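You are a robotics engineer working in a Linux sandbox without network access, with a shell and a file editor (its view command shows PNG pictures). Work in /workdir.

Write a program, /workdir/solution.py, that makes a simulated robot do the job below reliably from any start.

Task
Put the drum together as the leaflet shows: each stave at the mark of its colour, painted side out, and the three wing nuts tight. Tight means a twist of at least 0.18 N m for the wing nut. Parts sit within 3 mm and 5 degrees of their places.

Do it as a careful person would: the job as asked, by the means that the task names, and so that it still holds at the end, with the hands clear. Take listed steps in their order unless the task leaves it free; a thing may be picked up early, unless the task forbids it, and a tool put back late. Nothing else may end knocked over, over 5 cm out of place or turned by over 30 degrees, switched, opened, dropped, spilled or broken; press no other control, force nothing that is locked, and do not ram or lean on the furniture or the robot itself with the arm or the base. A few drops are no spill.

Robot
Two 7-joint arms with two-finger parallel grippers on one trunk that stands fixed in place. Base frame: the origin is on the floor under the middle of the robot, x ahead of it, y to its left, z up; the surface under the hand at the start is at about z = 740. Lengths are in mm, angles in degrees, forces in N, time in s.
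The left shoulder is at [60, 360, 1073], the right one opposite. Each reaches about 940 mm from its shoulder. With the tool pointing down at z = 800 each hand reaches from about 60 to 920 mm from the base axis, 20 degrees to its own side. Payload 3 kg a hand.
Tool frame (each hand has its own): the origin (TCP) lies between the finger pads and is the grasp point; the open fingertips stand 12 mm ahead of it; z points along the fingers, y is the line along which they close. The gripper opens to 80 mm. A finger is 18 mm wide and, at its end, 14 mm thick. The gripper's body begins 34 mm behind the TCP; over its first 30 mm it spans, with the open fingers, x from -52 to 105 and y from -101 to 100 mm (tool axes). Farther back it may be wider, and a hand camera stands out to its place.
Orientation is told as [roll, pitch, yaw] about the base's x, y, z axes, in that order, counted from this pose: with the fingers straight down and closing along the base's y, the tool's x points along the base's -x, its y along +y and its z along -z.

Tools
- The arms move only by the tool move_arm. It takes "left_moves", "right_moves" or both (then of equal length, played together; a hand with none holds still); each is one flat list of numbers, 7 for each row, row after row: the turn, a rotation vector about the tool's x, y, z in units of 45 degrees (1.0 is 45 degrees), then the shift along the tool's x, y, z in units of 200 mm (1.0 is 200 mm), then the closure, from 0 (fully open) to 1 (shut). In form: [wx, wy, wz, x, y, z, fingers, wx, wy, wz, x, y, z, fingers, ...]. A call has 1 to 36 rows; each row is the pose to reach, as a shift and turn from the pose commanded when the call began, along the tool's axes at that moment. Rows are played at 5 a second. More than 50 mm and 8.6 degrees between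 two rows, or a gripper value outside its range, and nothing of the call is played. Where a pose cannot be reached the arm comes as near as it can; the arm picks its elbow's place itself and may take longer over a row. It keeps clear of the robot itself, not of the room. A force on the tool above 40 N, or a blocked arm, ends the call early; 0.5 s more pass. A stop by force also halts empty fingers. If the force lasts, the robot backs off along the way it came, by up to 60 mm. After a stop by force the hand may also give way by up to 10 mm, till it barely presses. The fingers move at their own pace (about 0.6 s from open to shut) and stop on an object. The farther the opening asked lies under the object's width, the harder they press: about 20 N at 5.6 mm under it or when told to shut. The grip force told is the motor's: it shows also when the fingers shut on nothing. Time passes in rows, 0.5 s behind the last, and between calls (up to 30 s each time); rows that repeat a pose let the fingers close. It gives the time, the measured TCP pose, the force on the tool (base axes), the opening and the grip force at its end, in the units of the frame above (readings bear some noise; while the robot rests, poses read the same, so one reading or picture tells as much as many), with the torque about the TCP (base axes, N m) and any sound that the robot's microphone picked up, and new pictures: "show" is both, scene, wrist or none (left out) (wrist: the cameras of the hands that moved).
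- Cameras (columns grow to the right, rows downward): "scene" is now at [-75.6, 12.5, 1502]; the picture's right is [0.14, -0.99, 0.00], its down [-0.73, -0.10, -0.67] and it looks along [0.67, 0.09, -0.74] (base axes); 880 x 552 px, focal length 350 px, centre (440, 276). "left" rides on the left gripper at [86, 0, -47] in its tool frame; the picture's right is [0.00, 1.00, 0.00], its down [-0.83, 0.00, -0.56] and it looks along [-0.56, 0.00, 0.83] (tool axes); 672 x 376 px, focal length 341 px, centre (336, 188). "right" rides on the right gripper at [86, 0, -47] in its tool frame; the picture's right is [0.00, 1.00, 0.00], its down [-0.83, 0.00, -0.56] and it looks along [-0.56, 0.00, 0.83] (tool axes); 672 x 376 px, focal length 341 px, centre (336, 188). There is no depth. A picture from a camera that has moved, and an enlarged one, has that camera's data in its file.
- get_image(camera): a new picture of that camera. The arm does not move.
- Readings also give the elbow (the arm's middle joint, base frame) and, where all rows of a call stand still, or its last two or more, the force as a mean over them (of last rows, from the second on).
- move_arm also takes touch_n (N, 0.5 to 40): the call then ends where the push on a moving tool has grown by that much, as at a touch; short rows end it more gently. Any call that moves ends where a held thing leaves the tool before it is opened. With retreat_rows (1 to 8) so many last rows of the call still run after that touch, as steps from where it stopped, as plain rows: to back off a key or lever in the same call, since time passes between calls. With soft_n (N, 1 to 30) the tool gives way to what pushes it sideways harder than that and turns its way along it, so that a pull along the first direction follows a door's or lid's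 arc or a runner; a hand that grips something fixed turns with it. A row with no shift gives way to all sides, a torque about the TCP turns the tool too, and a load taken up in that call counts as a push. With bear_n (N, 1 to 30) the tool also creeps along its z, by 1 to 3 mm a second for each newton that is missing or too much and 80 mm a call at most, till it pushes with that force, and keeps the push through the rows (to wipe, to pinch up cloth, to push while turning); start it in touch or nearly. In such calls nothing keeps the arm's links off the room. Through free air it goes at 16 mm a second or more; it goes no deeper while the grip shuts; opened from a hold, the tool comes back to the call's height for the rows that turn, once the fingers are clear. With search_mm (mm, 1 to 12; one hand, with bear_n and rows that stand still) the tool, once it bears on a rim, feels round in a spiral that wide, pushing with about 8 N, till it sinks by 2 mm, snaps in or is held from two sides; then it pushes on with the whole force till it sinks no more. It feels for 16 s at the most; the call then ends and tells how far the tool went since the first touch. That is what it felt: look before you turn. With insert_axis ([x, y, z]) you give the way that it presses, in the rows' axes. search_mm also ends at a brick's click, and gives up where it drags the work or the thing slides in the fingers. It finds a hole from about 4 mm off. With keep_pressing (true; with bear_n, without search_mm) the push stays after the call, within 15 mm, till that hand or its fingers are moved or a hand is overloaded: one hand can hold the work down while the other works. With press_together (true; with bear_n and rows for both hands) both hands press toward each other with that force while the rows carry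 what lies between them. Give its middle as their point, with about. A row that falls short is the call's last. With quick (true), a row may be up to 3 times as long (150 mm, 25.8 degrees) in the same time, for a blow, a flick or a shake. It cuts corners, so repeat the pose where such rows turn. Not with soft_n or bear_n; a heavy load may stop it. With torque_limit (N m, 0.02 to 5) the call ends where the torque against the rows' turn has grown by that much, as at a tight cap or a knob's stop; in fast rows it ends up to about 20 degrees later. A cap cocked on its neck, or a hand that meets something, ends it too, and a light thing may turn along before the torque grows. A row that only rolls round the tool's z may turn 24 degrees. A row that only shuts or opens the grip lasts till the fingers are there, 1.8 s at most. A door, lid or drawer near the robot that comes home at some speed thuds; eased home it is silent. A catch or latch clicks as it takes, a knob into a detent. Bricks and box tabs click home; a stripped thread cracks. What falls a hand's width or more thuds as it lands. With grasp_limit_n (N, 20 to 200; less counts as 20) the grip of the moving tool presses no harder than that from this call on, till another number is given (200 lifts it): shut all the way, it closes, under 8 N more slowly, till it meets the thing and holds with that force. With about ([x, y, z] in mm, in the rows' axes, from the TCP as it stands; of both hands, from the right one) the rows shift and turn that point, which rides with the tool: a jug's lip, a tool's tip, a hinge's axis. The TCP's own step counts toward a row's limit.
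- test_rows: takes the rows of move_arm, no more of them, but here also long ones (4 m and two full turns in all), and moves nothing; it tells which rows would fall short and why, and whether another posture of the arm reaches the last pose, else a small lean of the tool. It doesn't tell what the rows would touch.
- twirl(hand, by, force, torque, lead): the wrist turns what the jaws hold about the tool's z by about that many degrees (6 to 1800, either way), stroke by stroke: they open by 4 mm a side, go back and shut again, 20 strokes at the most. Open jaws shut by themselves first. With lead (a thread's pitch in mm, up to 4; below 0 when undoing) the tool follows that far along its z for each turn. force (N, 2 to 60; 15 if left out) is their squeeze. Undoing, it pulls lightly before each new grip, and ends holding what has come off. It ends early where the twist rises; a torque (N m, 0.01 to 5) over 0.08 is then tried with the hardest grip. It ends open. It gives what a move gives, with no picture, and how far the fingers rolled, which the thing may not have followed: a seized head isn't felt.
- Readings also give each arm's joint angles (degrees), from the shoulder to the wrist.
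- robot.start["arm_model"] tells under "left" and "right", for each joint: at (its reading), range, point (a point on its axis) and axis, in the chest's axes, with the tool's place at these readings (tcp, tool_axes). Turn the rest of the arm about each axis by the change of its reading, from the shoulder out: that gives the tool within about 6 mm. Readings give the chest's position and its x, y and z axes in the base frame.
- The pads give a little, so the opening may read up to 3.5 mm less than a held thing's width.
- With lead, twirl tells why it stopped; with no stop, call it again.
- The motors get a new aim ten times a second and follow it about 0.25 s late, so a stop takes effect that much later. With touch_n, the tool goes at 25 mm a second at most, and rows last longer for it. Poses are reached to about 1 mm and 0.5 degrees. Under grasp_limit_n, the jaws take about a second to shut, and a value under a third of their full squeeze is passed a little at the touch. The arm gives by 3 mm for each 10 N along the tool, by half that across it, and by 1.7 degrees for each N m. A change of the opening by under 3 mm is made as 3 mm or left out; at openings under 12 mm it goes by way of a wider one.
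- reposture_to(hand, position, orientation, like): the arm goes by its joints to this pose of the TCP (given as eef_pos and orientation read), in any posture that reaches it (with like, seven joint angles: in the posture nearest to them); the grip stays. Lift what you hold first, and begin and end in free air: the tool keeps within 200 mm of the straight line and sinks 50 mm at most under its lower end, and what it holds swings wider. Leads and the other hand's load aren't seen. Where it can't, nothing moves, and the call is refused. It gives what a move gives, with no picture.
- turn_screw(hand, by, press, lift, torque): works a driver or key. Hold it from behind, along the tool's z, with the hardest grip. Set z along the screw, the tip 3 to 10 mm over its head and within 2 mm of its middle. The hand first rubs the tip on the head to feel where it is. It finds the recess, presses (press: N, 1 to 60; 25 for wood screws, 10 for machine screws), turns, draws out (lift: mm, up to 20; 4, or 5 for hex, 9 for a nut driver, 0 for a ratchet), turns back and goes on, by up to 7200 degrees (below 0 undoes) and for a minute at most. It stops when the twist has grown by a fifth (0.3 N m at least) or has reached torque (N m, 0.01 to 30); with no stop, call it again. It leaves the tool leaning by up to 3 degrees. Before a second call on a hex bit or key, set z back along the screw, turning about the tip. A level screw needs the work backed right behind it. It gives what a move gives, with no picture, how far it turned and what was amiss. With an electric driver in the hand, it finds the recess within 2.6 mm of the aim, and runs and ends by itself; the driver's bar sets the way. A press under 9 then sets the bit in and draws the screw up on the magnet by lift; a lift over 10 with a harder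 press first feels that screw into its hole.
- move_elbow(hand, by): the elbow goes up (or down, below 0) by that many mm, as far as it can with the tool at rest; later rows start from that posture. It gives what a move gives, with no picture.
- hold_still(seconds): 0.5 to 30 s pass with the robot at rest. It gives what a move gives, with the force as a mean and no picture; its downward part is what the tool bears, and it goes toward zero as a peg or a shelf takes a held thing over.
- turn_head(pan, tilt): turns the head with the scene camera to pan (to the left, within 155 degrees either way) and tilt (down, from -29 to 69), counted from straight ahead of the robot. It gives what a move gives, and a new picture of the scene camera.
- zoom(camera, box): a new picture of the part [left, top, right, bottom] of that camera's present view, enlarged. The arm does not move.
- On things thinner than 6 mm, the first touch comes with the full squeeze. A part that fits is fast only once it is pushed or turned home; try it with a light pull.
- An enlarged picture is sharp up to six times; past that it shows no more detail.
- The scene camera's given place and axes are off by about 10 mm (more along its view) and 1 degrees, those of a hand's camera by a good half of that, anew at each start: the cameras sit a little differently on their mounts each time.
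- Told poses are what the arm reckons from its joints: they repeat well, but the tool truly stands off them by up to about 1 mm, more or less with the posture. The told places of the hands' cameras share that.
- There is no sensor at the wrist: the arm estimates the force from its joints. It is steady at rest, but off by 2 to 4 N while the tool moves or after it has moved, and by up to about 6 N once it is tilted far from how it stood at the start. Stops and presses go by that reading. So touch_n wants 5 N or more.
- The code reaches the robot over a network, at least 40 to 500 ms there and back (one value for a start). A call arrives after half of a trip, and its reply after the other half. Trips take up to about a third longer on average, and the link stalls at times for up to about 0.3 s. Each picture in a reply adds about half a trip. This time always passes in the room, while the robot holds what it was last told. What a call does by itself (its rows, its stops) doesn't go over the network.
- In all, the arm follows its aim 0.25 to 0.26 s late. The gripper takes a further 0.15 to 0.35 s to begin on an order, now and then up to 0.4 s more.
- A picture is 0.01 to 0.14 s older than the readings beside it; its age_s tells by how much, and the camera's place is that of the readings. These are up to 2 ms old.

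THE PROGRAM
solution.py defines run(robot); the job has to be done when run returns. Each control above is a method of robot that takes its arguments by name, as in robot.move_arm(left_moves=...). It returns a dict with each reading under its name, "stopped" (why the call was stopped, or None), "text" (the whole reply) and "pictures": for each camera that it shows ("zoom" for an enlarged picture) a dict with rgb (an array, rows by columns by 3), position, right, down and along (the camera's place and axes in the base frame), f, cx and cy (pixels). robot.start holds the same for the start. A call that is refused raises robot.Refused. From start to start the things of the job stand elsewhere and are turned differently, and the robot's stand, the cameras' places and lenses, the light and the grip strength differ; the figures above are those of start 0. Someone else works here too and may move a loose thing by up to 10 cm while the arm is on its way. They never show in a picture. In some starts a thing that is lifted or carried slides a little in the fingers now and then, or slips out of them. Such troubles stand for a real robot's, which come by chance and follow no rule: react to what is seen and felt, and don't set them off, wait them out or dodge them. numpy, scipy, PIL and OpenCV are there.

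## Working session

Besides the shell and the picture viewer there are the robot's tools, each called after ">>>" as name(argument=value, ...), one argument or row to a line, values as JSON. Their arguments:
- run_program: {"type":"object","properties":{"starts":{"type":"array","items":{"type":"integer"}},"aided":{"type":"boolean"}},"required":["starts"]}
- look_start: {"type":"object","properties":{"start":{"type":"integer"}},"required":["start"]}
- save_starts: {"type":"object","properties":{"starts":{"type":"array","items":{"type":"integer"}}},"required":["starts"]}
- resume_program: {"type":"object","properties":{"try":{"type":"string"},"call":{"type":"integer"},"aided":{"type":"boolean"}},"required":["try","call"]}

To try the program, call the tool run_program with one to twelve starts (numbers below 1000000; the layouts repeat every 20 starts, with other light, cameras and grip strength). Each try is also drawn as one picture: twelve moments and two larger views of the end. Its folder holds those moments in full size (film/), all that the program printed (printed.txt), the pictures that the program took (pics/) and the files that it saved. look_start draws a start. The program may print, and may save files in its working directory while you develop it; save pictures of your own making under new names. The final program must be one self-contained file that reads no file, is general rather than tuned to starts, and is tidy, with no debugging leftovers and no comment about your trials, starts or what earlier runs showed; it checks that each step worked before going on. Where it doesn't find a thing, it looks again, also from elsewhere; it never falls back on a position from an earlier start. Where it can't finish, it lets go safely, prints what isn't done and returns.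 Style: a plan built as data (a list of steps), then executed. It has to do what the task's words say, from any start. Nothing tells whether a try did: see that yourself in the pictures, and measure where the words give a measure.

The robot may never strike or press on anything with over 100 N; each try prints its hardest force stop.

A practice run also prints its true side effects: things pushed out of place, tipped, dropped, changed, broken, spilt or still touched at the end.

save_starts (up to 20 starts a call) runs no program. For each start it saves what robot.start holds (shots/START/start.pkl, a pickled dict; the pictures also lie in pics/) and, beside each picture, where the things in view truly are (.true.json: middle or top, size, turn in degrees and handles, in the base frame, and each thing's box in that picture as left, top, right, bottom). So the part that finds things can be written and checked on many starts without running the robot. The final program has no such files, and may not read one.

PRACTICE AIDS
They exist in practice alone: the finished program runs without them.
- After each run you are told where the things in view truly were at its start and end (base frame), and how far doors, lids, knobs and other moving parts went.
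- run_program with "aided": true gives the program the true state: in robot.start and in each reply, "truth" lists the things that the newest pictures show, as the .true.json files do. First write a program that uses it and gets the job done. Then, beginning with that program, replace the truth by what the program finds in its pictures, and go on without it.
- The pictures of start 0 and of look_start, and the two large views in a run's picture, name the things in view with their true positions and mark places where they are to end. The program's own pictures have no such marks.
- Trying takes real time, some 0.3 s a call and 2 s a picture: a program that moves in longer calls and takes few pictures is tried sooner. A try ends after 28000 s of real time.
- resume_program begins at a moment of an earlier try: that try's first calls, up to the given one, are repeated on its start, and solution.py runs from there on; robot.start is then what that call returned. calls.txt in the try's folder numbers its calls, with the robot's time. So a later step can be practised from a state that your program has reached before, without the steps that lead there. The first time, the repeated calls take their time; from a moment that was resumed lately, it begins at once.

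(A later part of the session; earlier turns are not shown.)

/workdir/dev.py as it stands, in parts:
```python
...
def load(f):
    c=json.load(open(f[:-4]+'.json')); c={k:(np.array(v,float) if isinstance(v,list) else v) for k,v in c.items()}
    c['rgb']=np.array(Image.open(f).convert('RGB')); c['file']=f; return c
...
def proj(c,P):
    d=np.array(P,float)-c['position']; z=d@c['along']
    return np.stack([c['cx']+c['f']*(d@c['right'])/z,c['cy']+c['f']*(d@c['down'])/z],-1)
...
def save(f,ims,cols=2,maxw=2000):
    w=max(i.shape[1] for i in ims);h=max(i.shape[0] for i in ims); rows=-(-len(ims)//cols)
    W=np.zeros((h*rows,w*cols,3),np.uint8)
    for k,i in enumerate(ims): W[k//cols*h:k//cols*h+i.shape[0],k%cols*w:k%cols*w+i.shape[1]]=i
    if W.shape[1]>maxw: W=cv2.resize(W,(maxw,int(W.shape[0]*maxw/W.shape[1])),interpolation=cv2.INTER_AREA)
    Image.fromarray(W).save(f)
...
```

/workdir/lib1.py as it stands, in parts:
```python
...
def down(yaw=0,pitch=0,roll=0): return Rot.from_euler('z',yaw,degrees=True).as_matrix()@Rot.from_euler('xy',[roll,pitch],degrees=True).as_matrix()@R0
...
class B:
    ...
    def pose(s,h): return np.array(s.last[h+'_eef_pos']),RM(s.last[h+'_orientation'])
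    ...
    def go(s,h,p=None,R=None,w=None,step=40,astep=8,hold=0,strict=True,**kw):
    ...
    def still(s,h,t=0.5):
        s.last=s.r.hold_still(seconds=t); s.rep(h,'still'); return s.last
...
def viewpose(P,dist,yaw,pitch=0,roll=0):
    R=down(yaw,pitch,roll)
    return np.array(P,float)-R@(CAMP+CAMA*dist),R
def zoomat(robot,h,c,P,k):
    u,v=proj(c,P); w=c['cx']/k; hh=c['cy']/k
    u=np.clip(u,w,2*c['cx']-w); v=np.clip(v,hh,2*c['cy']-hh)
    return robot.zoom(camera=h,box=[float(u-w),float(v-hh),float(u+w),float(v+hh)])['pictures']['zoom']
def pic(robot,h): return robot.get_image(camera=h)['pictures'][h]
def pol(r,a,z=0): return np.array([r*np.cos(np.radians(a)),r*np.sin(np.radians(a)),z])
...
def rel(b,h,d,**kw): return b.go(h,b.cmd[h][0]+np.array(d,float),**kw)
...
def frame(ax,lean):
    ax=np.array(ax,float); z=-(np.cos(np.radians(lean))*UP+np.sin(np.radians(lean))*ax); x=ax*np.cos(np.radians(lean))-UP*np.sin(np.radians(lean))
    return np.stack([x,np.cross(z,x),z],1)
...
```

View /workdir/v/a.png

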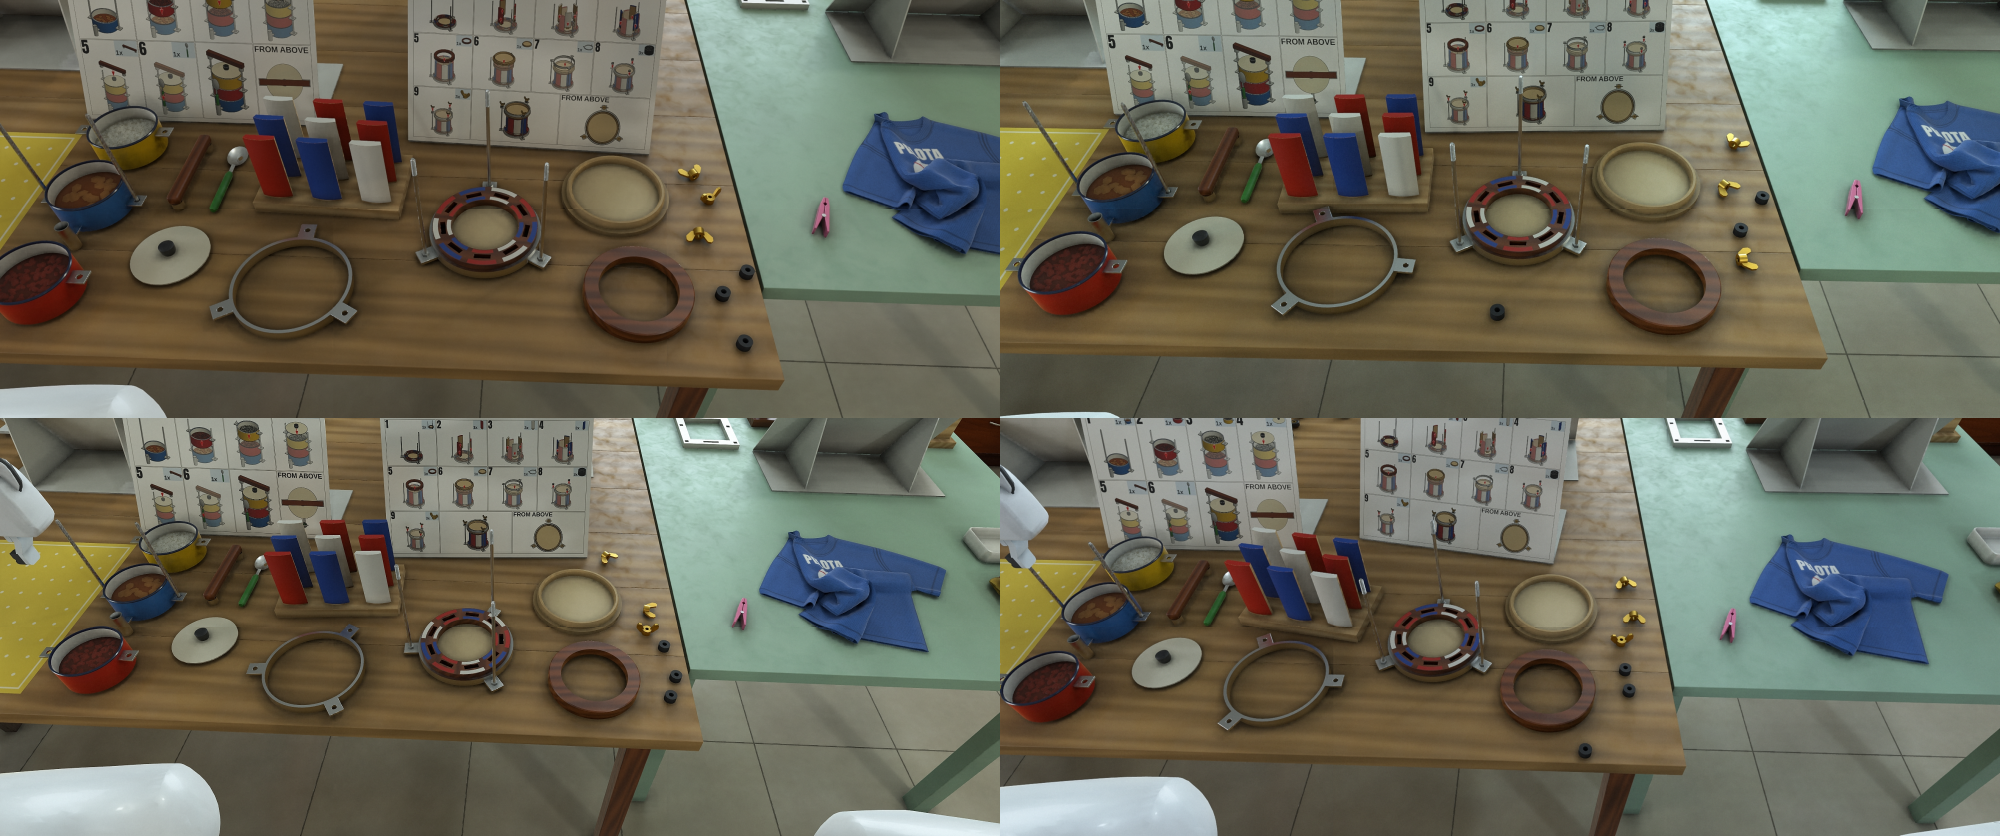

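>>> run_program(
  starts=[3,5,7,8,9,10,11,13],
  aided=true,
)

```text
start 3: the program ran to its end; ended at 311 s after 234 calls; force stops 0; side effects: none; picture: runs/016_start3/film.png
truly, at the start (base frame, mm): drum base middle [644.0, 5.0, 840.0], turned -90.0 degrees; red stave middle [672.0, 349.0, 814.0], turned -100.0 degrees; white stave middle [704.0, 264.0, 814.0], turned -100.0 degrees; blue stave middle [735.0, 180.0, 814.0], turned -100.0 degrees; red stave middle [690.0, 188.0, 814.0], turned -100.0 degrees; white stave middle [762.0, 333.0, 814.0], turned -100.0 degrees; blue stave middle [658.0, 272.0, 814.0], turned -100.0 degrees; red stave middle [749.0, 257.0, 814.0], turned -100.0 degrees; white stave middle [645.0, 196.0, 814.0], turned -100.0 degrees; blue stave middle [717.0, 341.0, 814.0], turned -100.0 degrees; bearing ring middle [536.0, -221.0, 750.0], turned -179.0 degrees; drum head middle [725.0, -200.0, 751.0], turned -90.0 degrees; tension hoop middle [544.0, 266.0, 748.0], turned -60.0 degrees; buffer middle [461.0, -354.0, 746.0], turned -69.0 degrees; buffer middle [419.0, -262.0, 746.0], turned -5.0 degrees; buffer middle [853.0, -296.0, 746.0], turned 162.0 degrees
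truly, at the end (base frame, mm): drum base middle [644.0, 5.0, 840.0], turned -90.0 degrees; red stave middle [671.0, 349.0, 814.0], turned -100.0 degrees; white stave middle [704.0, 265.0, 814.0], turned -100.0 degrees; blue stave middle [736.0, 179.0, 814.0], turned -100.0 degrees; red stave middle [690.0, 188.0, 814.0], turned -100.0 degrees; white stave middle [762.0, 333.0, 814.0], turned -100.0 degrees; blue stave middle [658.0, 272.0, 814.0], turned -100.0 degrees; red stave middle [749.0, 257.0, 814.0], turned -100.0 degrees; white stave middle [645.0, 195.0, 814.0], turned -100.0 degrees; blue stave middle [717.0, 341.0, 814.0], turned -100.0 degrees; bearing ring middle [536.0, -220.0, 750.0], turned -179.0 degrees; drum head middle [726.0, -199.0, 751.0], turned -89.0 degrees; tension hoop middle [544.0, 266.0, 748.0], turned -60.0 degrees; buffer middle [461.0, -354.0, 746.0], turned -69.0 degrees; buffer middle [419.0, -262.0, 746.0], turned -5.0 degrees; buffer middle [853.0, -297.0, 746.0], turned 162.0 degrees

start 5: the program ran to its end; ended at 285 s after 234 calls; force stops 0; side effects: none; picture: runs/016_start5/film.png
truly, at the start (base frame, mm): drum base middle [644.0, 5.0, 840.0], turned -90.0 degrees; red stave middle [714.0, 356.0, 814.0], turned -87.0 degrees; white stave middle [764.0, 280.0, 814.0], turned -87.0 degrees; blue stave middle [815.0, 205.0, 814.0], turned -87.0 degrees; red stave middle [769.0, 203.0, 814.0], turned -87.0 degrees; white stave middle [806.0, 361.0, 814.0], turned -87.0 degrees; blue stave middle [718.0, 278.0, 814.0], turned -87.0 degrees; red stave middle [810.0, 283.0, 814.0], turned -87.0 degrees; white stave middle [723.0, 200.0, 814.0], turned -87.0 degrees; blue stave middle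 [760.0, 358.0, 814.0], turned -87.0 degrees; bearing ring middle [525.0, -210.0, 750.0], turned -90.0 degrees; drum head middle [712.0, -200.0, 751.0], turned 1.0 degrees; tension hoop middle [544.0, 266.0, 748.0], turned -60.0 degrees; buffer middle [506.0, -331.0, 746.0], turned 77.0 degrees; buffer middle [583.0, -322.0, 746.0], turned -165.0 degrees; buffer middle [571.0, -361.0, 746.0], turned -162.0 degrees
truly, at the end (base frame, mm): drum base middle [644.0, 5.0, 840.0], turned -90.0 degrees; red stave middle [714.0, 356.0, 814.0], turned -87.0 degrees; white stave middle [764.0, 280.0, 814.0], turned -87.0 degrees; blue stave middle [815.0, 205.0, 814.0], turned -87.0 degrees; red stave middle [769.0, 203.0, 814.0], turned -87.0 degrees; white stave middle [806.0, 361.0, 814.0], turned -87.0 degrees; blue stave middle [719.0, 278.0, 814.0], turned -87.0 degrees; red stave middle [811.0, 283.0, 814.0], turned -87.0 degrees; white stave middle [723.0, 200.0, 814.0], turned -87.0 degrees; blue stave middle [761.0, 358.0, 814.0], turned -87.0 degrees; bearing ring middle [525.0, -211.0, 750.0], turned -91.0 degrees; drum head middle [713.0, -201.0, 751.0], turned 0.0 degrees; tension hoop middle [544.0, 266.0, 748.0], turned -60.0 degrees; buffer middle [506.0, -331.0, 746.0], turned 77.0 degrees; buffer middle [583.0, -322.0, 746.0], turned -164.0 degrees; buffer middle [571.0, -361.0, 746.0], turned -162.0 degrees

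start 7: the program ran to its end; ended at 375 s after 233 calls; force stops 0; side effects: none; picture: runs/016_start7/film.png
truly, at the start (base frame, mm): drum base middle [634.0, 9.0, 840.0], turned -88.0 degrees; red stave middle [688.0, 351.0, 814.0], turned -84.0 degrees; white stave middle [742.0, 279.0, 814.0], turned -84.0 degrees; blue stave middle [797.0, 206.0, 814.0], turned -84.0 degrees; red stave middle [751.0, 201.0, 814.0], turned -84.0 degrees; white stave middle [779.0, 361.0, 814.0], turned -84.0 degrees; blue stave middle [696.0, 273.0, 814.0], turned -84.0 degrees; red stave middle [788.0, 284.0, 814.0], turned -84.0 degrees; white stave middle [705.0, 196.0, 814.0], turned -84.0 degrees; blue stave middle [733.0, 356.0, 814.0], turned -84.0 degrees; bearing ring middle [528.0, -200.0, 750.0], turned 174.0 degrees; drum head middle [723.0, -208.0, 751.0], turned -91.0 degrees; tension hoop middle [537.0, 289.0, 748.0], turned -93.0 degrees; buffer middle [702.0, -336.0, 746.0], turned 180.0 degrees; buffer middle [762.0, -326.0, 746.0], turned 159.0 degrees; buffer middle [455.0, -342.0, 746.0], turned -172.0 degrees
truly, at the end (base frame, mm): drum base middle [634.0, 9.0, 840.0], turned -88.0 degrees; red stave middle [688.0, 351.0, 814.0], turned -84.0 degrees; white stave middle [742.0, 279.0, 814.0], turned -84.0 degrees; blue stave middle [797.0, 206.0, 814.0], turned -84.0 degrees; red stave middle [751.0, 202.0, 814.0], turned -84.0 degrees; white stave middle [779.0, 362.0, 814.0], turned -84.0 degrees; blue stave middle [696.0, 273.0, 814.0], turned -84.0 degrees; red stave middle [788.0, 284.0, 814.0], turned -84.0 degrees; white stave middle [705.0, 196.0, 814.0], turned -84.0 degrees; blue stave middle [733.0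, 356.0, 814.0], turned -84.0 degrees; bearing ring middle [486.0, -234.0, 750.0], turned 174.0 degrees; drum head middle [723.0, -208.0, 751.0], turned -91.0 degrees; tension hoop middle [537.0, 289.0, 748.0], turned -93.0 degrees; buffer middle [702.0, -336.0, 746.0], turned 180.0 degrees; buffer middle [761.0, -326.0, 746.0], turned 159.0 degrees; buffer middle [455.0, -342.0, 746.0], turned -159.0 degrees
LOST white stave [705.0, 196.0, 814.0] rel [ 0. -1. 20.] dt 9.2 stopped in row 5 (left hand): the held thing left the tool; the commanded pose is now the measured one 10.3 0.0
MOVED bearing ring [528.0, -200.0, 750.0] [487.0, -234.0, 750.0] 174.0 174.0 0 248.0

start 8: the program ran to its end; ended at 286 s after 234 calls; force stops 0; side effects: none; picture: runs/016_start8/film.png
truly, at the start (base frame, mm): drum base middle [644.0, 5.0, 840.0], turned -90.0 degrees; red stave middle [693.0, 340.0, 814.0], turned -97.0 degrees; white stave middle [729.0, 257.0, 814.0], turned -97.0 degrees; blue stave middle [764.0, 174.0, 814.0], turned -97.0 degrees; red stave middle [718.0, 180.0, 814.0], turned -97.0 degrees; white stave middle [784.0, 328.0, 814.0], turned -97.0 degrees; blue stave middle [683.0, 263.0, 814.0], turned -97.0 degrees; red stave middle [774.0, 251.0, 814.0], turned -97.0 degrees; white stave middle [673.0, 186.0, 814.0], turned -97.0 degrees; blue stave middle [739.0, 334.0, 814.0], turned -97.0 degrees; bearing ring middle [535.0, -199.0, 750.0], turned -85.0 degrees; drum head middle [725.0, -200.0, 751.0], turned -90.0 degrees; tension hoop middle [544.0, 267.0, 748.0], turned -60.0 degrees; buffer middle [537.0, -321.0, 746.0], turned -121.0 degrees; buffer middle [483.0, -360.0, 746.0], turned -167.0 degrees; buffer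 middle [696.0, -384.0, 746.0], turned 42.0 degrees
truly, at the end (base frame, mm): drum base middle [644.0, 5.0, 840.0], turned -90.0 degrees; red stave middle [693.0, 340.0, 814.0], turned -97.0 degrees; white stave middle [729.0, 257.0, 814.0], turned -97.0 degrees; blue stave middle [764.0, 174.0, 814.0], turned -97.0 degrees; red stave middle [719.0, 180.0, 814.0], turned -97.0 degrees; white stave middle [784.0, 329.0, 814.0], turned -97.0 degrees; blue stave middle [683.0, 263.0, 814.0], turned -97.0 degrees; red stave middle [775.0, 251.0, 814.0], turned -97.0 degrees; white stave middle [673.0, 186.0, 814.0], turned -97.0 degrees; blue stave middle [739.0, 334.0, 814.0], turned -97.0 degrees; bearing ring middle [535.0, -199.0, 750.0], turned -85.0 degrees; drum head middle [727.0, -201.0, 751.0], turned -91.0 degrees; tension hoop middle [544.0, 267.0, 748.0], turned -60.0 degrees; buffer middle [537.0, -321.0, 746.0], turned -121.0 degrees; buffer middle [483.0, -359.0, 746.0], turned -167.0 degrees; buffer middle [696.0, -385.0, 746.0], turned 43.0 degrees

start 9: the program ran to its end; ended at 278 s after 228 calls; force stops 0; side effects: none; picture: runs/016_start9/film.png
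truly, at the start (base frame, mm): drum base middle [583.0, 109.0, 840.0], turned -92.0 degrees; red stave middle [645.0, 437.0, 814.0], turned -98.0 degrees; white stave middle [680.0, 353.0, 814.0], turned -98.0 degrees; blue stave middle [715.0, 270.0, 814.0], turned -98.0 degrees; red stave middle [669.0, 276.0, 814.0], turned -98.0 degrees; white stave middle [736.0, 424.0, 814.0], turned -98.0 degrees; blue stave middle [634.0, 360.0, 814.0], turned -98.0 degrees; red stave middle [726.0, 347.0, 814.0], turned -98.0 degrees; white stave middle [624.0, 282.0, 814.0], turned -98.0 degrees; blue stave middle [691.0, 431.0, 814.0], turned -98.0 degrees; bearing ring middle [457.0, -108.0, 750.0], turned -98.0 degrees; drum head middle [675.0, -100.0, 751.0], turned -90.0 degrees; tension hoop middle [494.0, 366.0, 748.0], turned -60.0 degrees; buffer middle [535.0, -236.0, 746.0], turned -28.0 degrees; buffer middle [736.0, -260.0, 746.0], turned -64.0 degrees; buffer middle [466.0, -258.0, 746.0], turned 75.0 degrees
truly, at the end (base frame, mm): drum base middle [583.0, 109.0, 840.0], turned -92.0 degrees; red stave middle [645.0, 437.0, 814.0], turned -98.0 degrees; white stave middle [680.0, 353.0, 814.0], turned -98.0 degrees; blue stave middle [715.0, 270.0, 814.0], turned -98.0 degrees; red stave middle [670.0, 276.0, 814.0], turned -97.0 degrees; white stave middle [827.0, 360.0, 745.0], turned 27.0 degrees; blue stave middle [634.0, 360.0, 814.0], turned -98.0 degrees; red stave middle [717.0, 348.0, 814.0], turned -98.0 degrees; white stave middle [654.0, 207.0, 759.0], turned -160.0 degrees; blue stave middle [690.0, 430.0, 814.0], turned -98.0 degrees; bearing ring middle [457.0, -108.0, 750.0], turned -98.0 degrees; drum head middle [709.0, -135.0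, 751.0], turned -116.0 degrees; tension hoop middle [494.0, 366.0, 748.0], turned -60.0 degrees; buffer middle [534.0, -235.0, 746.0], turned -27.0 degrees; buffer middle [736.0, -260.0, 746.0], turned -54.0 degrees; buffer middle [466.0, -258.0, 746.0], turned 75.0 degrees
LOST white stave [736.0, 424.0, 814.0] rel [  1.   1. 115.] dt 1.5 stopped in row 4 (left hand): the held thing left the tool; the commanded pose is now the measured one 10.0 0.0
MOVED white stave [736.0, 424.0, 814.0] [680.0, 353.0, 814.0] -98.0 -98.0 0 96.2
MOVED red stave [726.0, 347.0, 814.0] [717.0, 348.0, 814.0] -98.0 -98.0 8 118.3
MOVED white stave [624.0, 282.0, 814.0] [680.0, 353.0, 814.0] -98.0 -98.0 0 154.9
LOST drum head [675.0, -100.0, 751.0] rel [  0.   0. 150.] dt 6.5 stopped in row 1 (right hand): the held thing left the tool; the commanded pose is now the measured one 7.3 0.0
MOVED drum head [675.0, -100.0, 751.0] [709.0, -135.0, 751.0] -90.0 -116.0 0 216.7

start 10: the program ran to its end; ended at 312 s after 227 calls; force stops 0; side effects: none; picture: runs/016_start10/film.png
truly, at the start (base frame, mm): drum base middle [654.0, 110.0, 840.0], turned -89.0 degrees; red stave middle [716.0, 449.0, 814.0], turned -105.0 degrees; white stave middle [740.0, 362.0, 814.0], turned -105.0 degrees; blue stave middle [764.0, 274.0, 814.0], turned -105.0 degrees; red stave middle [720.0, 286.0, 814.0], turned -105.0 degrees; white stave middle [805.0, 425.0, 814.0], turned -105.0 degrees; blue stave middle [696.0, 374.0, 814.0], turned -105.0 degrees; red stave middle [784.0, 350.0, 814.0], turned -105.0 degrees; white stave middle [675.0, 298.0, 814.0], turned -105.0 degrees; blue stave middle [761.0, 437.0, 814.0], turned -105.0 degrees; bearing ring middle [529.0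, -94.0, 750.0], turned -93.0 degrees; drum head middle [729.0, -98.0, 751.0], turned -89.0 degrees; tension hoop middle [544.0, 366.0, 748.0], turned -60.0 degrees; buffer middle [448.0, 24.0, 746.0], turned 170.0 degrees; buffer middle [475.0, -234.0, 746.0], turned 58.0 degrees; buffer middle [624.0, -242.0, 746.0], turned 123.0 degrees
truly, at the end (base frame, mm): drum base middle [654.0, 110.0, 840.0], turned -89.0 degrees; red stave middle [716.0, 448.0, 814.0], turned -105.0 degrees; white stave middle [740.0, 362.0, 814.0], turned -105.0 degrees; blue stave middle [764.0, 274.0, 814.0], turned -105.0 degrees; red stave middle [720.0, 287.0, 814.0], turned -105.0 degrees; blue stave middle [696.0, 374.0, 814.0], turned -105.0 degrees; red stave middle [784.0, 350.0, 814.0], turned -105.0 degrees; white stave middle [675.0, 299.0, 814.0], turned -105.0 degrees; blue stave middle [760.0, 437.0, 814.0], turned -105.0 degrees; bearing ring middle [530.0, -93.0, 750.0], turned -94.0 degrees; drum head middle [730.0, -97.0, 751.0], turned -88.0 degrees; tension hoop middle [544.0, 366.0, 748.0], turned -60.0 degrees; buffer middle [448.0, 24.0, 746.0], turned 169.0 degrees; buffer middle [476.0, -234.0, 746.0], turned 57.0 degrees; buffer middle [625.0, -241.0, 746.0], turned 124.0 degrees; wing nut middle [561.0, -224.0, 748.0], turned 105.0 degrees
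LOST white stave [805.0, 425.0, 814.0] rel [  0.   0. 146.] dt 1.7 stopped in row 5 (left hand): the held thing left the tool; the commanded pose is now the measured one 10.5 0.0
MOVED white stave [805.0, 425.0, 814.0] [847.0, 403.0, 760.0] -105.0 -118.0 102 108.4
LOST bearing ring [529.0, -94.0, 750.0] rel [ -1.   0. 150.] dt 6.6 stopped in row 8 (right hand): the held thing left the tool; the commanded pose is now the measured one 21.0 0.0

start 11: the program ran to its end; ended at 332 s after 234 calls; force stops 0; side effects: none; picture: runs/016_start11/film.png
truly, at the start (base frame, mm): drum base middle [694.0, 55.0, 840.0], turned -90.0 degrees; red stave middle [713.0, 392.0, 814.0], turned -97.0 degrees; white stave middle [750.0, 309.0, 814.0], turned -97.0 degrees; blue stave middle [786.0, 226.0, 814.0], turned -97.0 degrees; red stave middle [741.0, 232.0, 814.0], turned -97.0 degrees; white stave middle [805.0, 381.0, 814.0], turned -97.0 degrees; blue stave middle [704.0, 314.0, 814.0], turned -97.0 degrees; red stave middle [795.0, 304.0, 814.0], turned -97.0 degrees; white stave middle [695.0, 237.0, 814.0], turned -97.0 degrees; blue stave middle [759.0, 386.0, 814.0], turned -97.0 degrees; bearing ring middle [574.0, -151.0, 750.0], turned -84.0 degrees; drum head middle [769.0, -155.0, 751.0], turned -93.0 degrees; tension hoop middle [594.0, 316.0, 748.0], turned -60.0 degrees; buffer middle [495.0, -294.0, 746.0], turned 142.0 degrees; buffer middle [579.0, -275.0, 746.0], turned -141.0 degrees; buffer middle [622.0, -272.0, 746.0], turned -170.0 degrees
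truly, at the end (base frame, mm): drum base middle [694.0, 55.0, 840.0], turned -90.0 degrees; red stave middle [714.0, 391.0, 814.0], turned -97.0 degrees; white stave middle [750.0, 308.0, 814.0], turned -97.0 degrees; blue stave middle [786.0, 226.0, 814.0], turned -97.0 degrees; red stave middle [740.0, 232.0, 814.0], turned -97.0 degrees; white stave middle [805.0, 381.0, 814.0], turned -97.0 degrees; blue stave middle [704.0, 315.0, 814.0], turned -97.0 degrees; red stave middle [795.0, 304.0, 814.0], turned -97.0 degrees; white stave middle [695.0, 237.0, 814.0], turned -97.0 degrees; blue stave middle [759.0, 386.0, 814.0], turned -97.0 degrees; bearing ring middle [573.0, -152.0, 750.0], turned -85.0 degrees; drum head middle [760.0, -129.0, 751.0], turned -95.0 degrees; tension hoop middle [594.0, 316.0, 748.0], turned -60.0 degrees; buffer middle [494.0, -293.0, 746.0], turned 142.0 degrees; buffer middle [578.0, -275.0, 746.0], turned -141.0 degrees; buffer middle [621.0, -272.0, 746.0], turned -169.0 degrees
MOVED drum head [769.0, -155.0, 751.0] [760.0, -127.0, 751.0] -93.0 -94.0 0 245.7

start 13: the program ran to its end; ended at 350 s after 234 calls; force stops 0; side effects: none; picture: runs/016_start13/film.png
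truly, at the start (base frame, mm): drum base middle [488.0, 62.0, 840.0], turned 90.0 degrees; red stave middle [616.0, 404.0, 814.0], turned -96.0 degrees; white stave middle [652.0, 321.0, 814.0], turned -96.0 degrees; blue stave middle [689.0, 239.0, 814.0], turned -96.0 degrees; red stave middle [644.0, 244.0, 814.0], turned -96.0 degrees; white stave middle [707.0, 394.0, 814.0], turned -96.0 degrees; blue stave middle [607.0, 326.0, 814.0], turned -96.0 degrees; red stave middle [698.0, 316.0, 814.0], turned -96.0 degrees; white stave middle [598.0, 249.0, 814.0], turned -96.0 degrees; blue stave middle [661.0, 399.0, 814.0], turned -96.0 degrees; bearing ring middle [461.0, -153.0, 750.0], turned 11.0 degrees; drum head middle [661.0, -154.0, 751.0], turned -92.0 degrees; tension hoop middle [494.0, 316.0, 748.0], turned -60.0 degrees; buffer middle [504.0, -306.0, 746.0], turned 108.0 degrees; buffer middle [390.0, -299.0, 746.0], turned 135.0 degrees; buffer middle [445.0, -311.0, 746.0], turned -100.0 degrees
truly, at the end (base frame, mm): drum base middle [488.0, 62.0, 840.0], turned 90.0 degrees; red stave middle [616.0, 403.0, 814.0], turned -95.0 degrees; white stave middle [652.0, 321.0, 814.0], turned -95.0 degrees; blue stave middle [689.0, 238.0, 814.0], turned -95.0 degrees; red stave middle [644.0, 244.0, 814.0], turned -96.0 degrees; white stave middle [707.0, 393.0, 814.0], turned -97.0 degrees; blue stave middle [607.0, 327.0, 814.0], turned -96.0 degrees; red stave middle [698.0, 316.0, 814.0], turned -96.0 degrees; white stave middle [598.0, 249.0, 814.0], turned -96.0 degrees; blue stave middle [661.0, 398.0, 814.0], turned -97.0 degrees; bearing ring middle [460.0, -153.0, 750.0], turned 11.0 degrees; drum head middle [662.0, -155.0, 751.0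], turned -93.0 degrees; tension hoop middle [494.0, 316.0, 748.0], turned -60.0 degrees; buffer middle [453.0, -253.0, 746.0], turned 123.0 degrees; buffer middle [390.0, -299.0, 746.0], turned 134.0 degrees; buffer middle [445.0, -311.0, 746.0], turned -99.0 degrees
MOVED buffer [504.0, -306.0, 746.0] [445.0, -311.0, 746.0] 108.0 -100.0 0 279.0
```

```bash
cd /workdir; for s in 9 10; do ls runs/016_start$s/pics | grep png | tr '\n' ' '; echo; done; python - <<'E'
from dev import *
import os
def crop(f,P,k=4):
    c=load(f); u,v=proj(c,P).astype(int); return cv2.resize(c['rgb'][max(0,v-47):v+47,u-84:u+84],(672,376),interpolation=cv2.INTER_CUBIC)
ims=[]
for r,n in (('015_start2',151),('016_start9',None),('016_start10',None)):
    fs=sorted(glob.glob(f'runs/{r}/pics/*_left.png')); 
    sc=sorted(glob.glob(f'runs/{r}/pics/*_scene.png'))
    ims+=[crop(sc[-1],[720,300,800])]
    ims+=[load(fs[-1])['rgb'],load(fs[-2])['rgb']]
save('v/a.png',ims,3)
E
```

```text
000_left.png 000_right.png 000_scene.png 003_scene.png 004_zoom.png 005_zoom.png 006_zoom.png 007_zoom.png 008_zoom.png 009_zoom.png 013_left.png 014_scene.png 021_left.png 029_scene.png 032_left.png 033_scene.png 040_left.png 047_scene.png 050_left.png 051_scene.png 058_left.png 065_scene.png 068_left.png 069_scene.png 076_left.png 083_scene.png 086_left.png 087_scene.png 094_left.png 095_scene.png 098_left.png 099_scene.png 106_left.png 113_scene.png 116_left.png 117_scene.png 124_left.png 131_scene.png 134_left.png 135_scene.png 141_left.png 148_scene.png 151_left.png 152_scene.png 159_left.png 166_scene.png 170_right.png 171_scene.png 177_right.png 184_scene.png 187_right.png 188_scene.png 194_right.png 199_right.png 200_scene.png 203_right.png 204_scene.png 210_right.png 217_scene.png 220_right.png 221_scene.png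 227_right.png 234_scene.png 237_right.png 238_scene.png 244_right.png 251_scene.png 
000_left.png 000_right.png 000_scene.png 004_scene.png 005_zoom.png 006_zoom.png 007_zoom.png 008_zoom.png 009_zoom.png 010_zoom.png 014_left.png 015_scene.png 022_left.png 030_scene.png 033_left.png 034_scene.png 041_left.png 048_scene.png 051_left.png 052_scene.png 059_left.png 066_scene.png 069_left.png 070_scene.png 077_left.png 085_scene.png 088_left.png 089_scene.png 096_left.png 097_scene.png 100_left.png 101_scene.png 108_left.png 115_scene.png 118_left.png 119_scene.png 126_left.png 133_scene.png 136_left.png 137_scene.png 144_left.png 150_scene.png 153_left.png 154_scene.png 160_left.png 167_scene.png 171_right.png 173_scene.png 179_right.png 183_right.png 184_scene.png 187_right.png 188_scene.png 194_right.png 201_scene.png 204_right.png 205_scene.png 211_right.png 218_scene.png 221_right.png 222_scene.png 228_right.png 235_scene.png 238_right.png 239_scene.png 245_right.png 252_scene.png 
```

View /workdir/v/a.png

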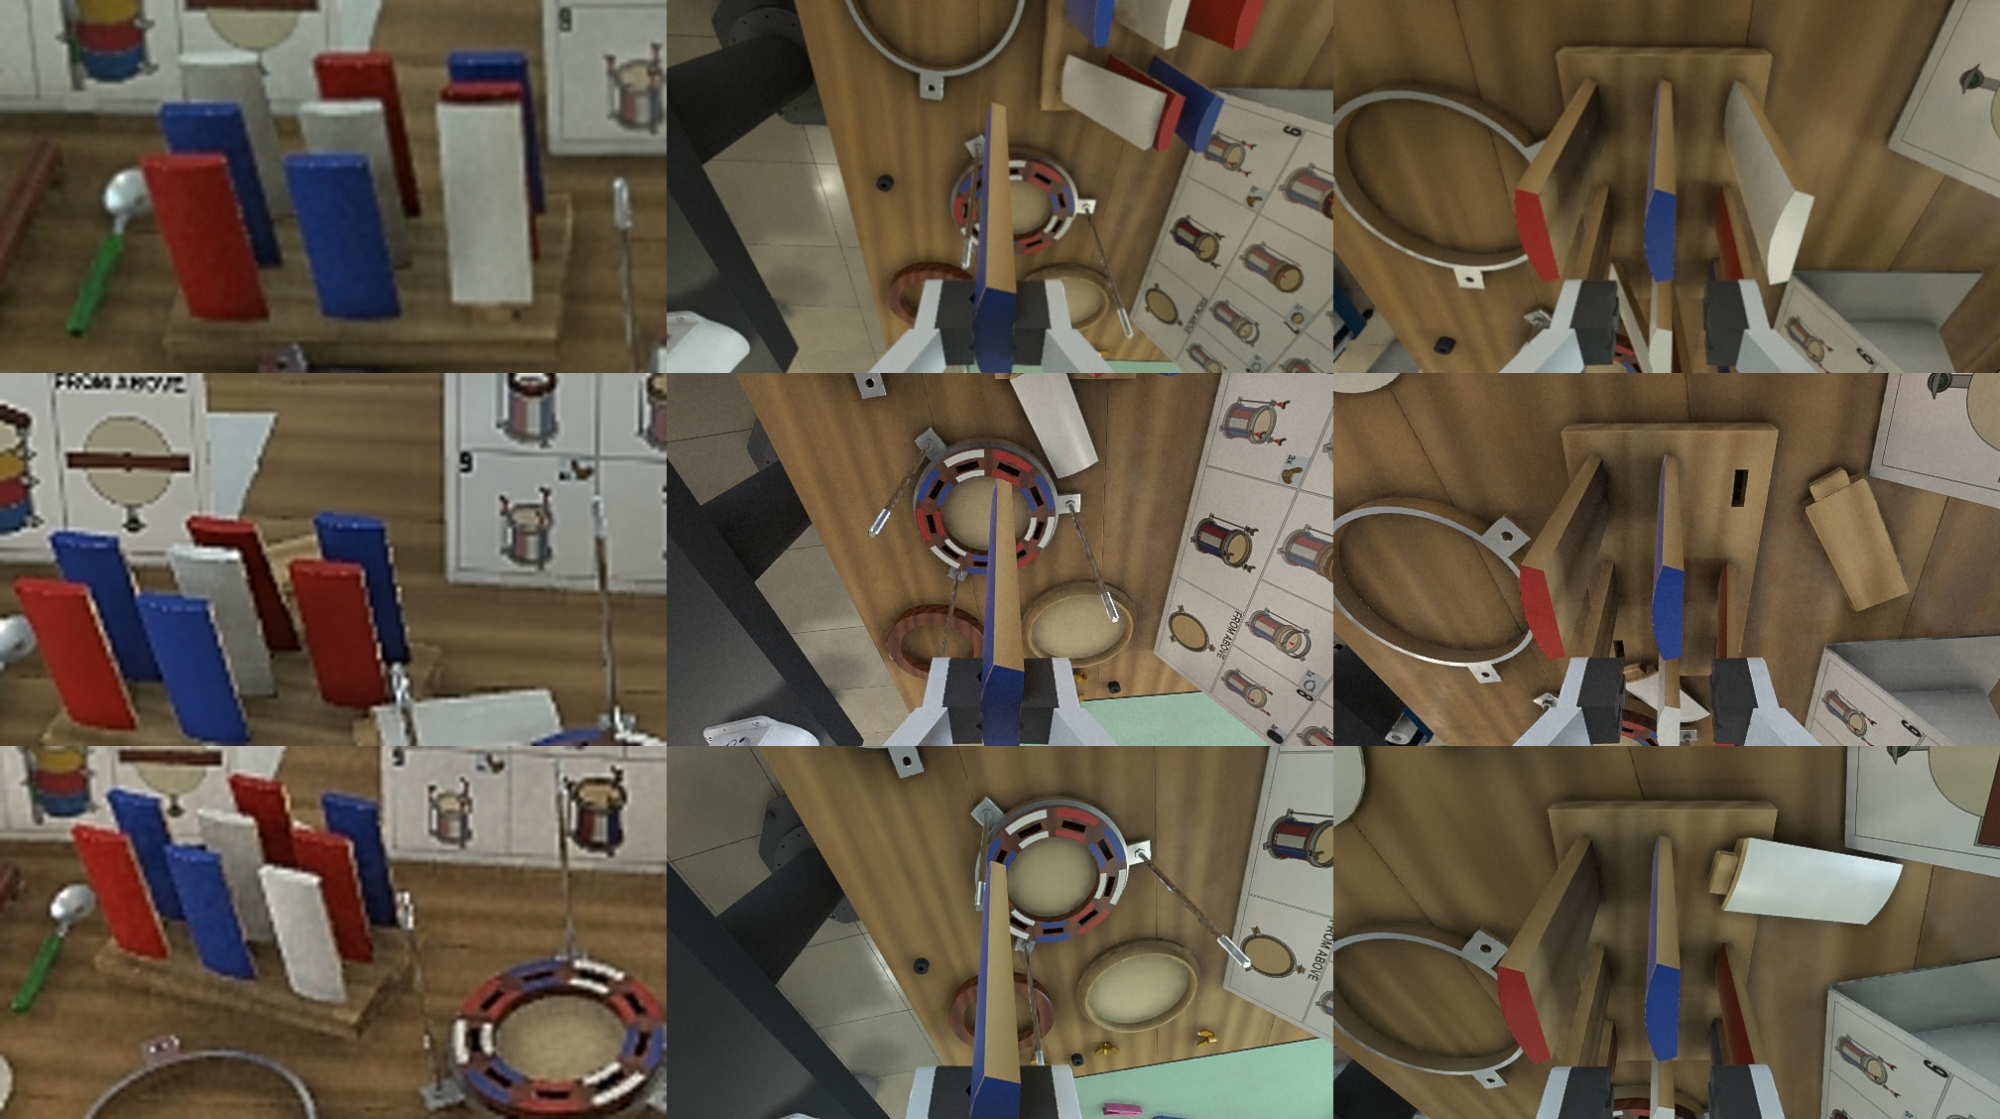

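View /workdir/runs/010_start0/pics/252_zoom.png

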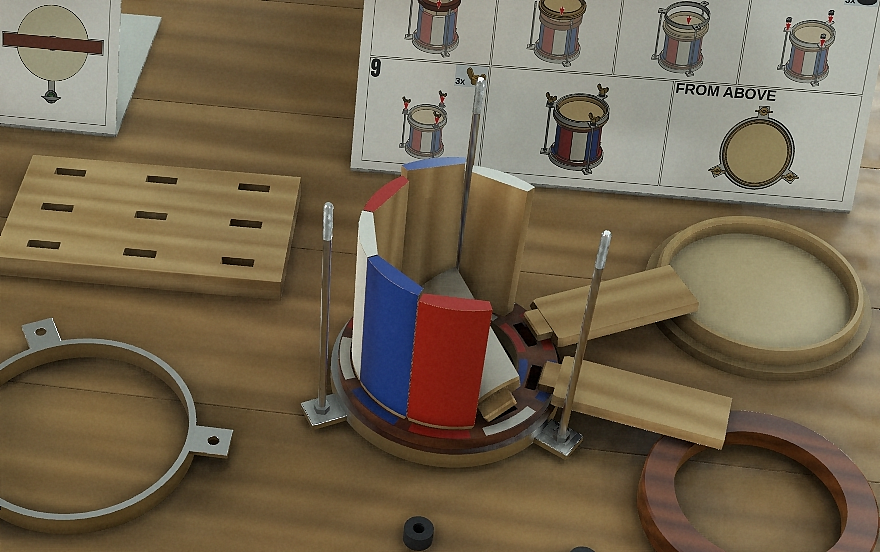

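```bash
cd /workdir; cat lib1.py > solution.py; cat >> solution.py <<'E'
def run(robot):
    rep=B.rep; B.rep=lambda s,h,tag='':s.log.write(s.last['text']+'\n\n')
    b=B(robot); h='left'
    b.go('right',[400,-550,1100])
    P=np.array([600,150,1000.]); R=down(40); b.go(h,P,R,hold=2)
    def show(tag):
        q,Q=b.pose(h); e=Rot.from_matrix(Q@R.T).as_rotvec(degrees=True); tip=q+128*Q[:,2]-(P+128*R[:,2])
        print(tag,'cmd',(b.cmd[h][0]-P).round(2),'pos',(q-P).round(1),'rot',e.round(2),'tip',tip.round(1))
    show('start')
    for d in ([.4,0,0],[-.4,0,0],[0,.4,0],[0,-.4,0]):
        for k in range(4): rel(b,h,d); show('step')
    b.still(h,2); show('still')
    for k,d in enumerate(([0,0,0],[0,0,0],[.5,0,0],[0,.5,0],[-.5,-.5,0],[0,0,0])):
        b.go(h,P+d+[0,0,12],R); b.go(h,P+d,R,step=4); show('from above')
    rel(b,h,[0,0,-4],step=2); show('on'); rel(b,h,[0,0,-4],step=2); show('on')
    print(robot.test_rows(left_moves=[0,0,0,0,0,-.2,0])['text']); r=robot.test_rows(left_moves=[0,0,0,0,0,-.2,0, 0,0,0,-2,0,0,0]); print(r['text'],list(r))
    b.go('left',[400,550,1100]); h='right'; B.rep=rep
    ax=np.array([0.156,-0.988,0]); N=np.array([561.5,-328.1,748.5]); W=N+17.5*ax
    R=frame(ax,22); p=W-R[:,2]*6.5
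    b.go(h,p+[0,0,150],R,w=54); b.go(h,p+[0,0,30],R)
    rel(b,h,[0,0,-30],step=8,hold=2)
    b.go(h,w=0,hold=4)
    rel(b,h,[0,0,120],step=20)
    R2=frame(pol(1,-90),-52)
    S=np.array([425,-330,740.])
    b.go(h,S+[0,0,130],R2); b.go(h,S+[0,0,35],R2,step=20)
    c=pic(robot,'scene'); zoomat(robot,'scene',c,S+[0,0,50],3)
    rel(b,h,[0,0,-20],step=2,touch_n=6); pic(robot,h)
    b.go(h,w=56,hold=4); pic(robot,h)
    rel(b,h,[0,0,80],step=20); pic(robot,h)
    p,R=viewpose(S,130,90); b.go(h,p+[0,0,60],R); b.go(h,p,R,hold=2); c=pic(robot,h); zoomat(robot,h,c,S+[0,0,10],3)
E
```

```text
(no output)
```

>>> run_program(
  starts=[20],
  aided=true,
)

```text
start 20: the program ran to its end; ended at 83 s after 55 calls; force stops 0; side effects: none; picture: runs/017_start20/film.png
truly, at the start (base frame, mm): drum base middle [644.0, 5.0, 840.0], turned -90.0 degrees; red stave middle [709.0, 332.0, 814.0], turned -89.0 degrees; white stave middle [757.0, 255.0, 814.0], turned -89.0 degrees; blue stave middle [805.0, 179.0, 814.0], turned -89.0 degrees; red stave middle [759.0, 177.0, 814.0], turned -89.0 degrees; white stave middle [801.0, 335.0, 814.0], turned -89.0 degrees; blue stave middle [711.0, 254.0, 814.0], turned -89.0 degrees; red stave middle [803.0, 257.0, 814.0], turned -89.0 degrees; white stave middle [713.0, 176.0, 814.0], turned -89.0 degrees; blue stave middle [755.0, 333.0, 814.0], turned -89.0 degrees; bearing ring middle [538.0, -213.0, 750.0], turned -95.0 degrees; drum head middle [754.0, -229.0, 751.0], turned -95.0 degrees; tension hoop middle [544.0, 267.0, 748.0], turned -60.0 degrees; buffer middle [421.0, -178.0, 746.0], turned -21.0 degrees; buffer middle [482.0, 12.0, 746.0], turned -109.0 degrees; buffer middle [474.0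, -97.0, 746.0], turned 31.0 degrees
truly, at the end (base frame, mm): drum base middle [644.0, 5.0, 840.0], turned -90.0 degrees; red stave middle [709.0, 332.0, 814.0], turned -89.0 degrees; white stave middle [757.0, 255.0, 814.0], turned -89.0 degrees; blue stave middle [805.0, 179.0, 814.0], turned -89.0 degrees; red stave middle [759.0, 177.0, 814.0], turned -89.0 degrees; white stave middle [801.0, 335.0, 814.0], turned -89.0 degrees; blue stave middle [711.0, 254.0, 814.0], turned -89.0 degrees; red stave middle [803.0, 257.0, 814.0], turned -89.0 degrees; white stave middle [713.0, 176.0, 814.0], turned -89.0 degrees; blue stave middle [755.0, 333.0, 814.0], turned -89.0 degrees; bearing ring middle [538.0, -213.0, 750.0], turned -95.0 degrees; drum head middle [754.0, -229.0, 751.0], turned -95.0 degrees; tension hoop middle [544.0, 267.0, 748.0], turned -60.0 degrees; buffer middle [421.0, -178.0, 746.0], turned -21.0 degrees; buffer middle [482.0, 12.0, 746.0], turned -109.0 degrees; buffer middle [474.0, -97.0, 746.0], turned 31.0 degrees
ort by 67.0 mm and 0.0 degrees; no clear posture reaches the last pose from here) ['stopped', 'text', 'left hand would fall short', 'truth', 'pictures']
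[ 564.6 -347.8  904.5] right t 53.8 at [564.9, -347.2, 904.9] [0.0, -22.0, 99.1] F [0.0, -1.3, 1.4] M [0.12, -0.01, -0.18] w 54.0 0.0 q [16, 11, -20, 131, 35, 49, -128] []
[ 564.6 -347.8  784.5] right t 55.4 at [564.3, -348.7, 784.7] [0.0, -22.1, 98.8] F [-0.6, -0.4, 0.4] M [0.07, 0.02, 0.04] w 54.0 0.0 q [14, 28, -16, 128, 49, 40, -142] []
[ 564.6 -347.8  754.5] right t 57.5 at [564.4, -348.5, 754.6] [0.0, -22.0, 98.8] F [-0.8, -0.6, 1.3] M [0.17, -0.1, 0.01] w 54.0 0.0 q [12, 32, -14, 126, 52, 38, -145] ['left_mean force: [-0.39, -2.4, -1.31]', 'right_mean force: [-0.85, -0.62, 1.09]']
[ 564.6 -347.8  754.5] right t 60.3 at [564.4, -348.5, 754.6] [0.0, -22.0, 98.8] F [-1.3, -0.7, 0.4] M [0.2, -0.13, 0.01] w 0.0 18.3 q [12, 32, -14, 126, 52, 38, -145] ['left_mean force: [-0.41, -2.41, -1.37]', 'right_mean force: [-1.16, -0.71, 0.46]']
[ 564.6 -347.8  874.5] right t 62.4 at [564.1, -348.2, 874.7] [0.0, -22.0, 98.8] F [0.1, -0.4, -0.3] M [0.08, 0.0, -0.08] w 0.0 18.3 q [15, 15, -19, 131, 38, 46, -131] []
[ 425. -330.  870.] right t 65.4 at [425.4, -330.9, 871.1] [0.0, 52.1, 89.8] F [-0.7, -0.3, 1.0] M [-0.07, 0.02, 0.23] w 0.0 19.1 q [51, 8, -27, 148, -50, 62, -27] []
[ 425. -330.  775.] right t 67.3 at [424.8, -330.3, 775.2] [0.4, 52.2, 90.0] F [0.3, -0.4, 1.9] M [-0.01, 0.0, 0.29] w 0.0 18.9 q [48, 27, -25, 144, -50, 49, -20] []
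[ 425. -330.  755.] right t 71.5 at [425.0, -330.2, 755.1] [0.3, 52.1, 90.1] F [-2.1, -0.3, 1.1] M [0.04, -0.21, 0.49] w 0.0 18.6 q [49, 31, -25, 142, -49, 47, -19] []
[ 425. -330.  755.] right t 74.8 at [425.0, -330.2, 755.1] [0.3, 52.0, 90.1] F [-2.0, -0.2, 1.0] M [0.03, -0.2, 0.48] w 55.9 0.0 q [49, 31, -25, 143, -49, 47, -19] ['left_mean force: [0.72, -1.5, -0.8]', 'right_mean force: [-2.0, -0.27, 1.02]']
[ 425. -330.  835.] right t 77.1 at [424.0, -330.5, 835.7] [0.3, 51.9, 90.1] F [0.9, -0.7, 1.5] M [-0.14, -0.02, 0.02] w 55.9 0.1 q [50, 15, -27, 147, -50, 57, -25] []
[ 425.  -317.   860.6] right t 80.3 at [425.0, -316.9, 860.9] [-0.1, 0.0, 89.9] F [0.7, 0.2, 0.9] M [-0.01, 0.09, -0.17] w 55.9 0.1 q [41, -5, -36, 162, -8, 22, -78] []
[ 425.  -317.   800.6] right t 82.0 at [425.1, -317.2, 800.6] [0.0, 0.2, 89.8] F [1.1, 0.6, 1.2] M [-0.18, 0.11, 0.01] w 55.9 0.1 q [41, 11, -28, 160, 26, 11, -102] ['left_mean force: [0.07, -0.98, 0.65]', 'right_mean force: [1.09, 0.1, 0.86]']
```

```bash
cd /workdir; d=$(ls -d runs/*_start20 | tail -1); grep -v "right t" $d/printed.txt | cut -c1-400; ls $d/pics | grep png | tr '\n' ' '
```

```text
start cmd [0. 0. 0.] pos [ 0.2 -0.4  0.1] rot [0.  0.  0.1] tip [ 0.2 -0.4  0.1]
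step cmd [0.4 0.  0. ] pos [ 0.2 -0.2  0.1] rot [0. 0. 0.] tip [ 0.2 -0.2  0.1]
step cmd [0.8 0.  0. ] pos [ 1.  -0.6  0. ] rot [0. 0. 0.] tip [ 1.  -0.6  0. ]
step cmd [1.2 0.  0. ] pos [ 1.  -0.6  0. ] rot [0. 0. 0.] tip [ 1.  -0.6  0. ]
step cmd [1.6 0.  0. ] pos [ 2.2 -0.6  0. ] rot [0. 0. 0.] tip [ 2.2 -0.6  0. ]
step cmd [1.2 0.  0. ] pos [ 1.  -0.4  0.1] rot [0. 0. 0.] tip [ 1.  -0.4  0.1]
step cmd [0.8 0.  0. ] pos [ 1.  -0.4  0.1] rot [0. 0. 0.] tip [ 1.  -0.4  0.1]
step cmd [0.4 0.  0. ] pos [ 1.  -0.4  0.1] rot [0. 0. 0.] tip [ 1.  -0.4  0.1]
step cmd [0. 0. 0.] pos [ 0.1 -0.5  0.1] rot [0. 0. 0.] tip [ 0.1 -0.5  0.1]
step cmd [0.  0.4 0. ] pos [-0.1  0.5  0.2] rot [0. 0. 0.] tip [-0.1  0.5  0.2]
step cmd [0.  0.8 0. ] pos [-0.1  0.5  0.2] rot [0. 0. 0.] tip [-0.1  0.5  0.2]
step cmd [0.  1.2 0. ] pos [-0.1  0.5  0.2] rot [0. 0. 0.] tip [-0.1  0.5  0.2]
step cmd [0.  1.6 0. ] pos [-0.1  1.6 -0.1] rot [0.  0.  0.1] tip [-0.1  1.6 -0.1]
step cmd [0.  1.2 0. ] pos [-0.1  1.6 -0.1] rot [0. 0. 0.] tip [-0.1  1.6 -0.1]
step cmd [0.  0.8 0. ] pos [-0.1  0.3  0.2] rot [0. 0. 0.] tip [-0.1  0.3  0.2]
step cmd [0.  0.4 0. ] pos [-0.1  0.4  0.2] rot [0. 0. 0.] tip [-0.1  0.4  0.2]
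step cmd [0. 0. 0.] pos [ 0.1 -0.4 -0.1] rot [0. 0. 0.] tip [ 0.1 -0.4 -0.1]
still cmd [0. 0. 0.] pos [ 0.2 -0.4 -0.1] rot [0. 0. 0.] tip [ 0.2 -0.4 -0.1]
from above cmd [0. 0. 0.] pos [ 0.3 -0.2 -0.1] rot [0. 0. 0.] tip [ 0.3 -0.2 -0.1]
from above cmd [0. 0. 0.] pos [ 0.3 -0.2 -0.1] rot [0. 0. 0.] tip [ 0.3 -0.2 -0.1]
from above cmd [0.5 0.  0. ] pos [ 0.5 -0.2  0. ] rot [0. 0. 0.] tip [ 0.5 -0.2  0. ]
from above cmd [0.  0.5 0. ] pos [-0.2 -0.3 -0.1] rot [0. 0. 0.] tip [-0.2 -0.3 -0.1]
from above cmd [-0.5 -0.5  0. ] pos [ 0.  -0.4  0. ] rot [0. 0. 0.] tip [ 0.  -0.4  0. ]
from above cmd [0. 0. 0.] pos [ 0.1 -0.4 -0.3] rot [0. 0. 0.] tip [ 0.1 -0.4 -0.3]
on cmd [ 0.  0. -4.] pos [ 0.3 -0.3 -4.1] rot [0. 0. 0.] tip [ 0.3 -0.3 -4.1]
on cmd [ 0.  0. -8.] pos [ 0.3 -0.5 -7.8] rot [0. 0. 0.] tip [ 0.3 -0.5 -7.8]
every row is in reach
left hand would fall short: row 2 (row 2: the arm is stretched; short by 67.0 mm and 0.0 degrees; no clear posture reaches the last pose from here) ['stopped', 'text', 'left hand would fall short', 'truth', 'pictures']
000_left.png 000_right.png 000_scene.png 055_scene.png 056_zoom.png 058_right.png 061_right.png 063_right.png 067_right.png 068_zoom.png 
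```

```bash
cd /workdir; python - <<'E'
from dev import *
def crop(f,P):
    c=load(f); u,v=proj(c,P).astype(int); return cv2.resize(c['rgb'][max(0,v-47):v+47,u-84:u+84],(672,376),interpolation=cv2.INTER_CUBIC)
save('v/a.png',[crop('shots/0/pics/000_scene.png',[600,-330,740]),crop('runs/017_start20/pics/000_scene.png',[600,-330,740]),crop('runs/017_start20/pics/055_scene.png',[600,-330,740]),load('runs/017_start20/pics/056_zoom.png')['rgb']],2)
E
```

```text
(no output)
```

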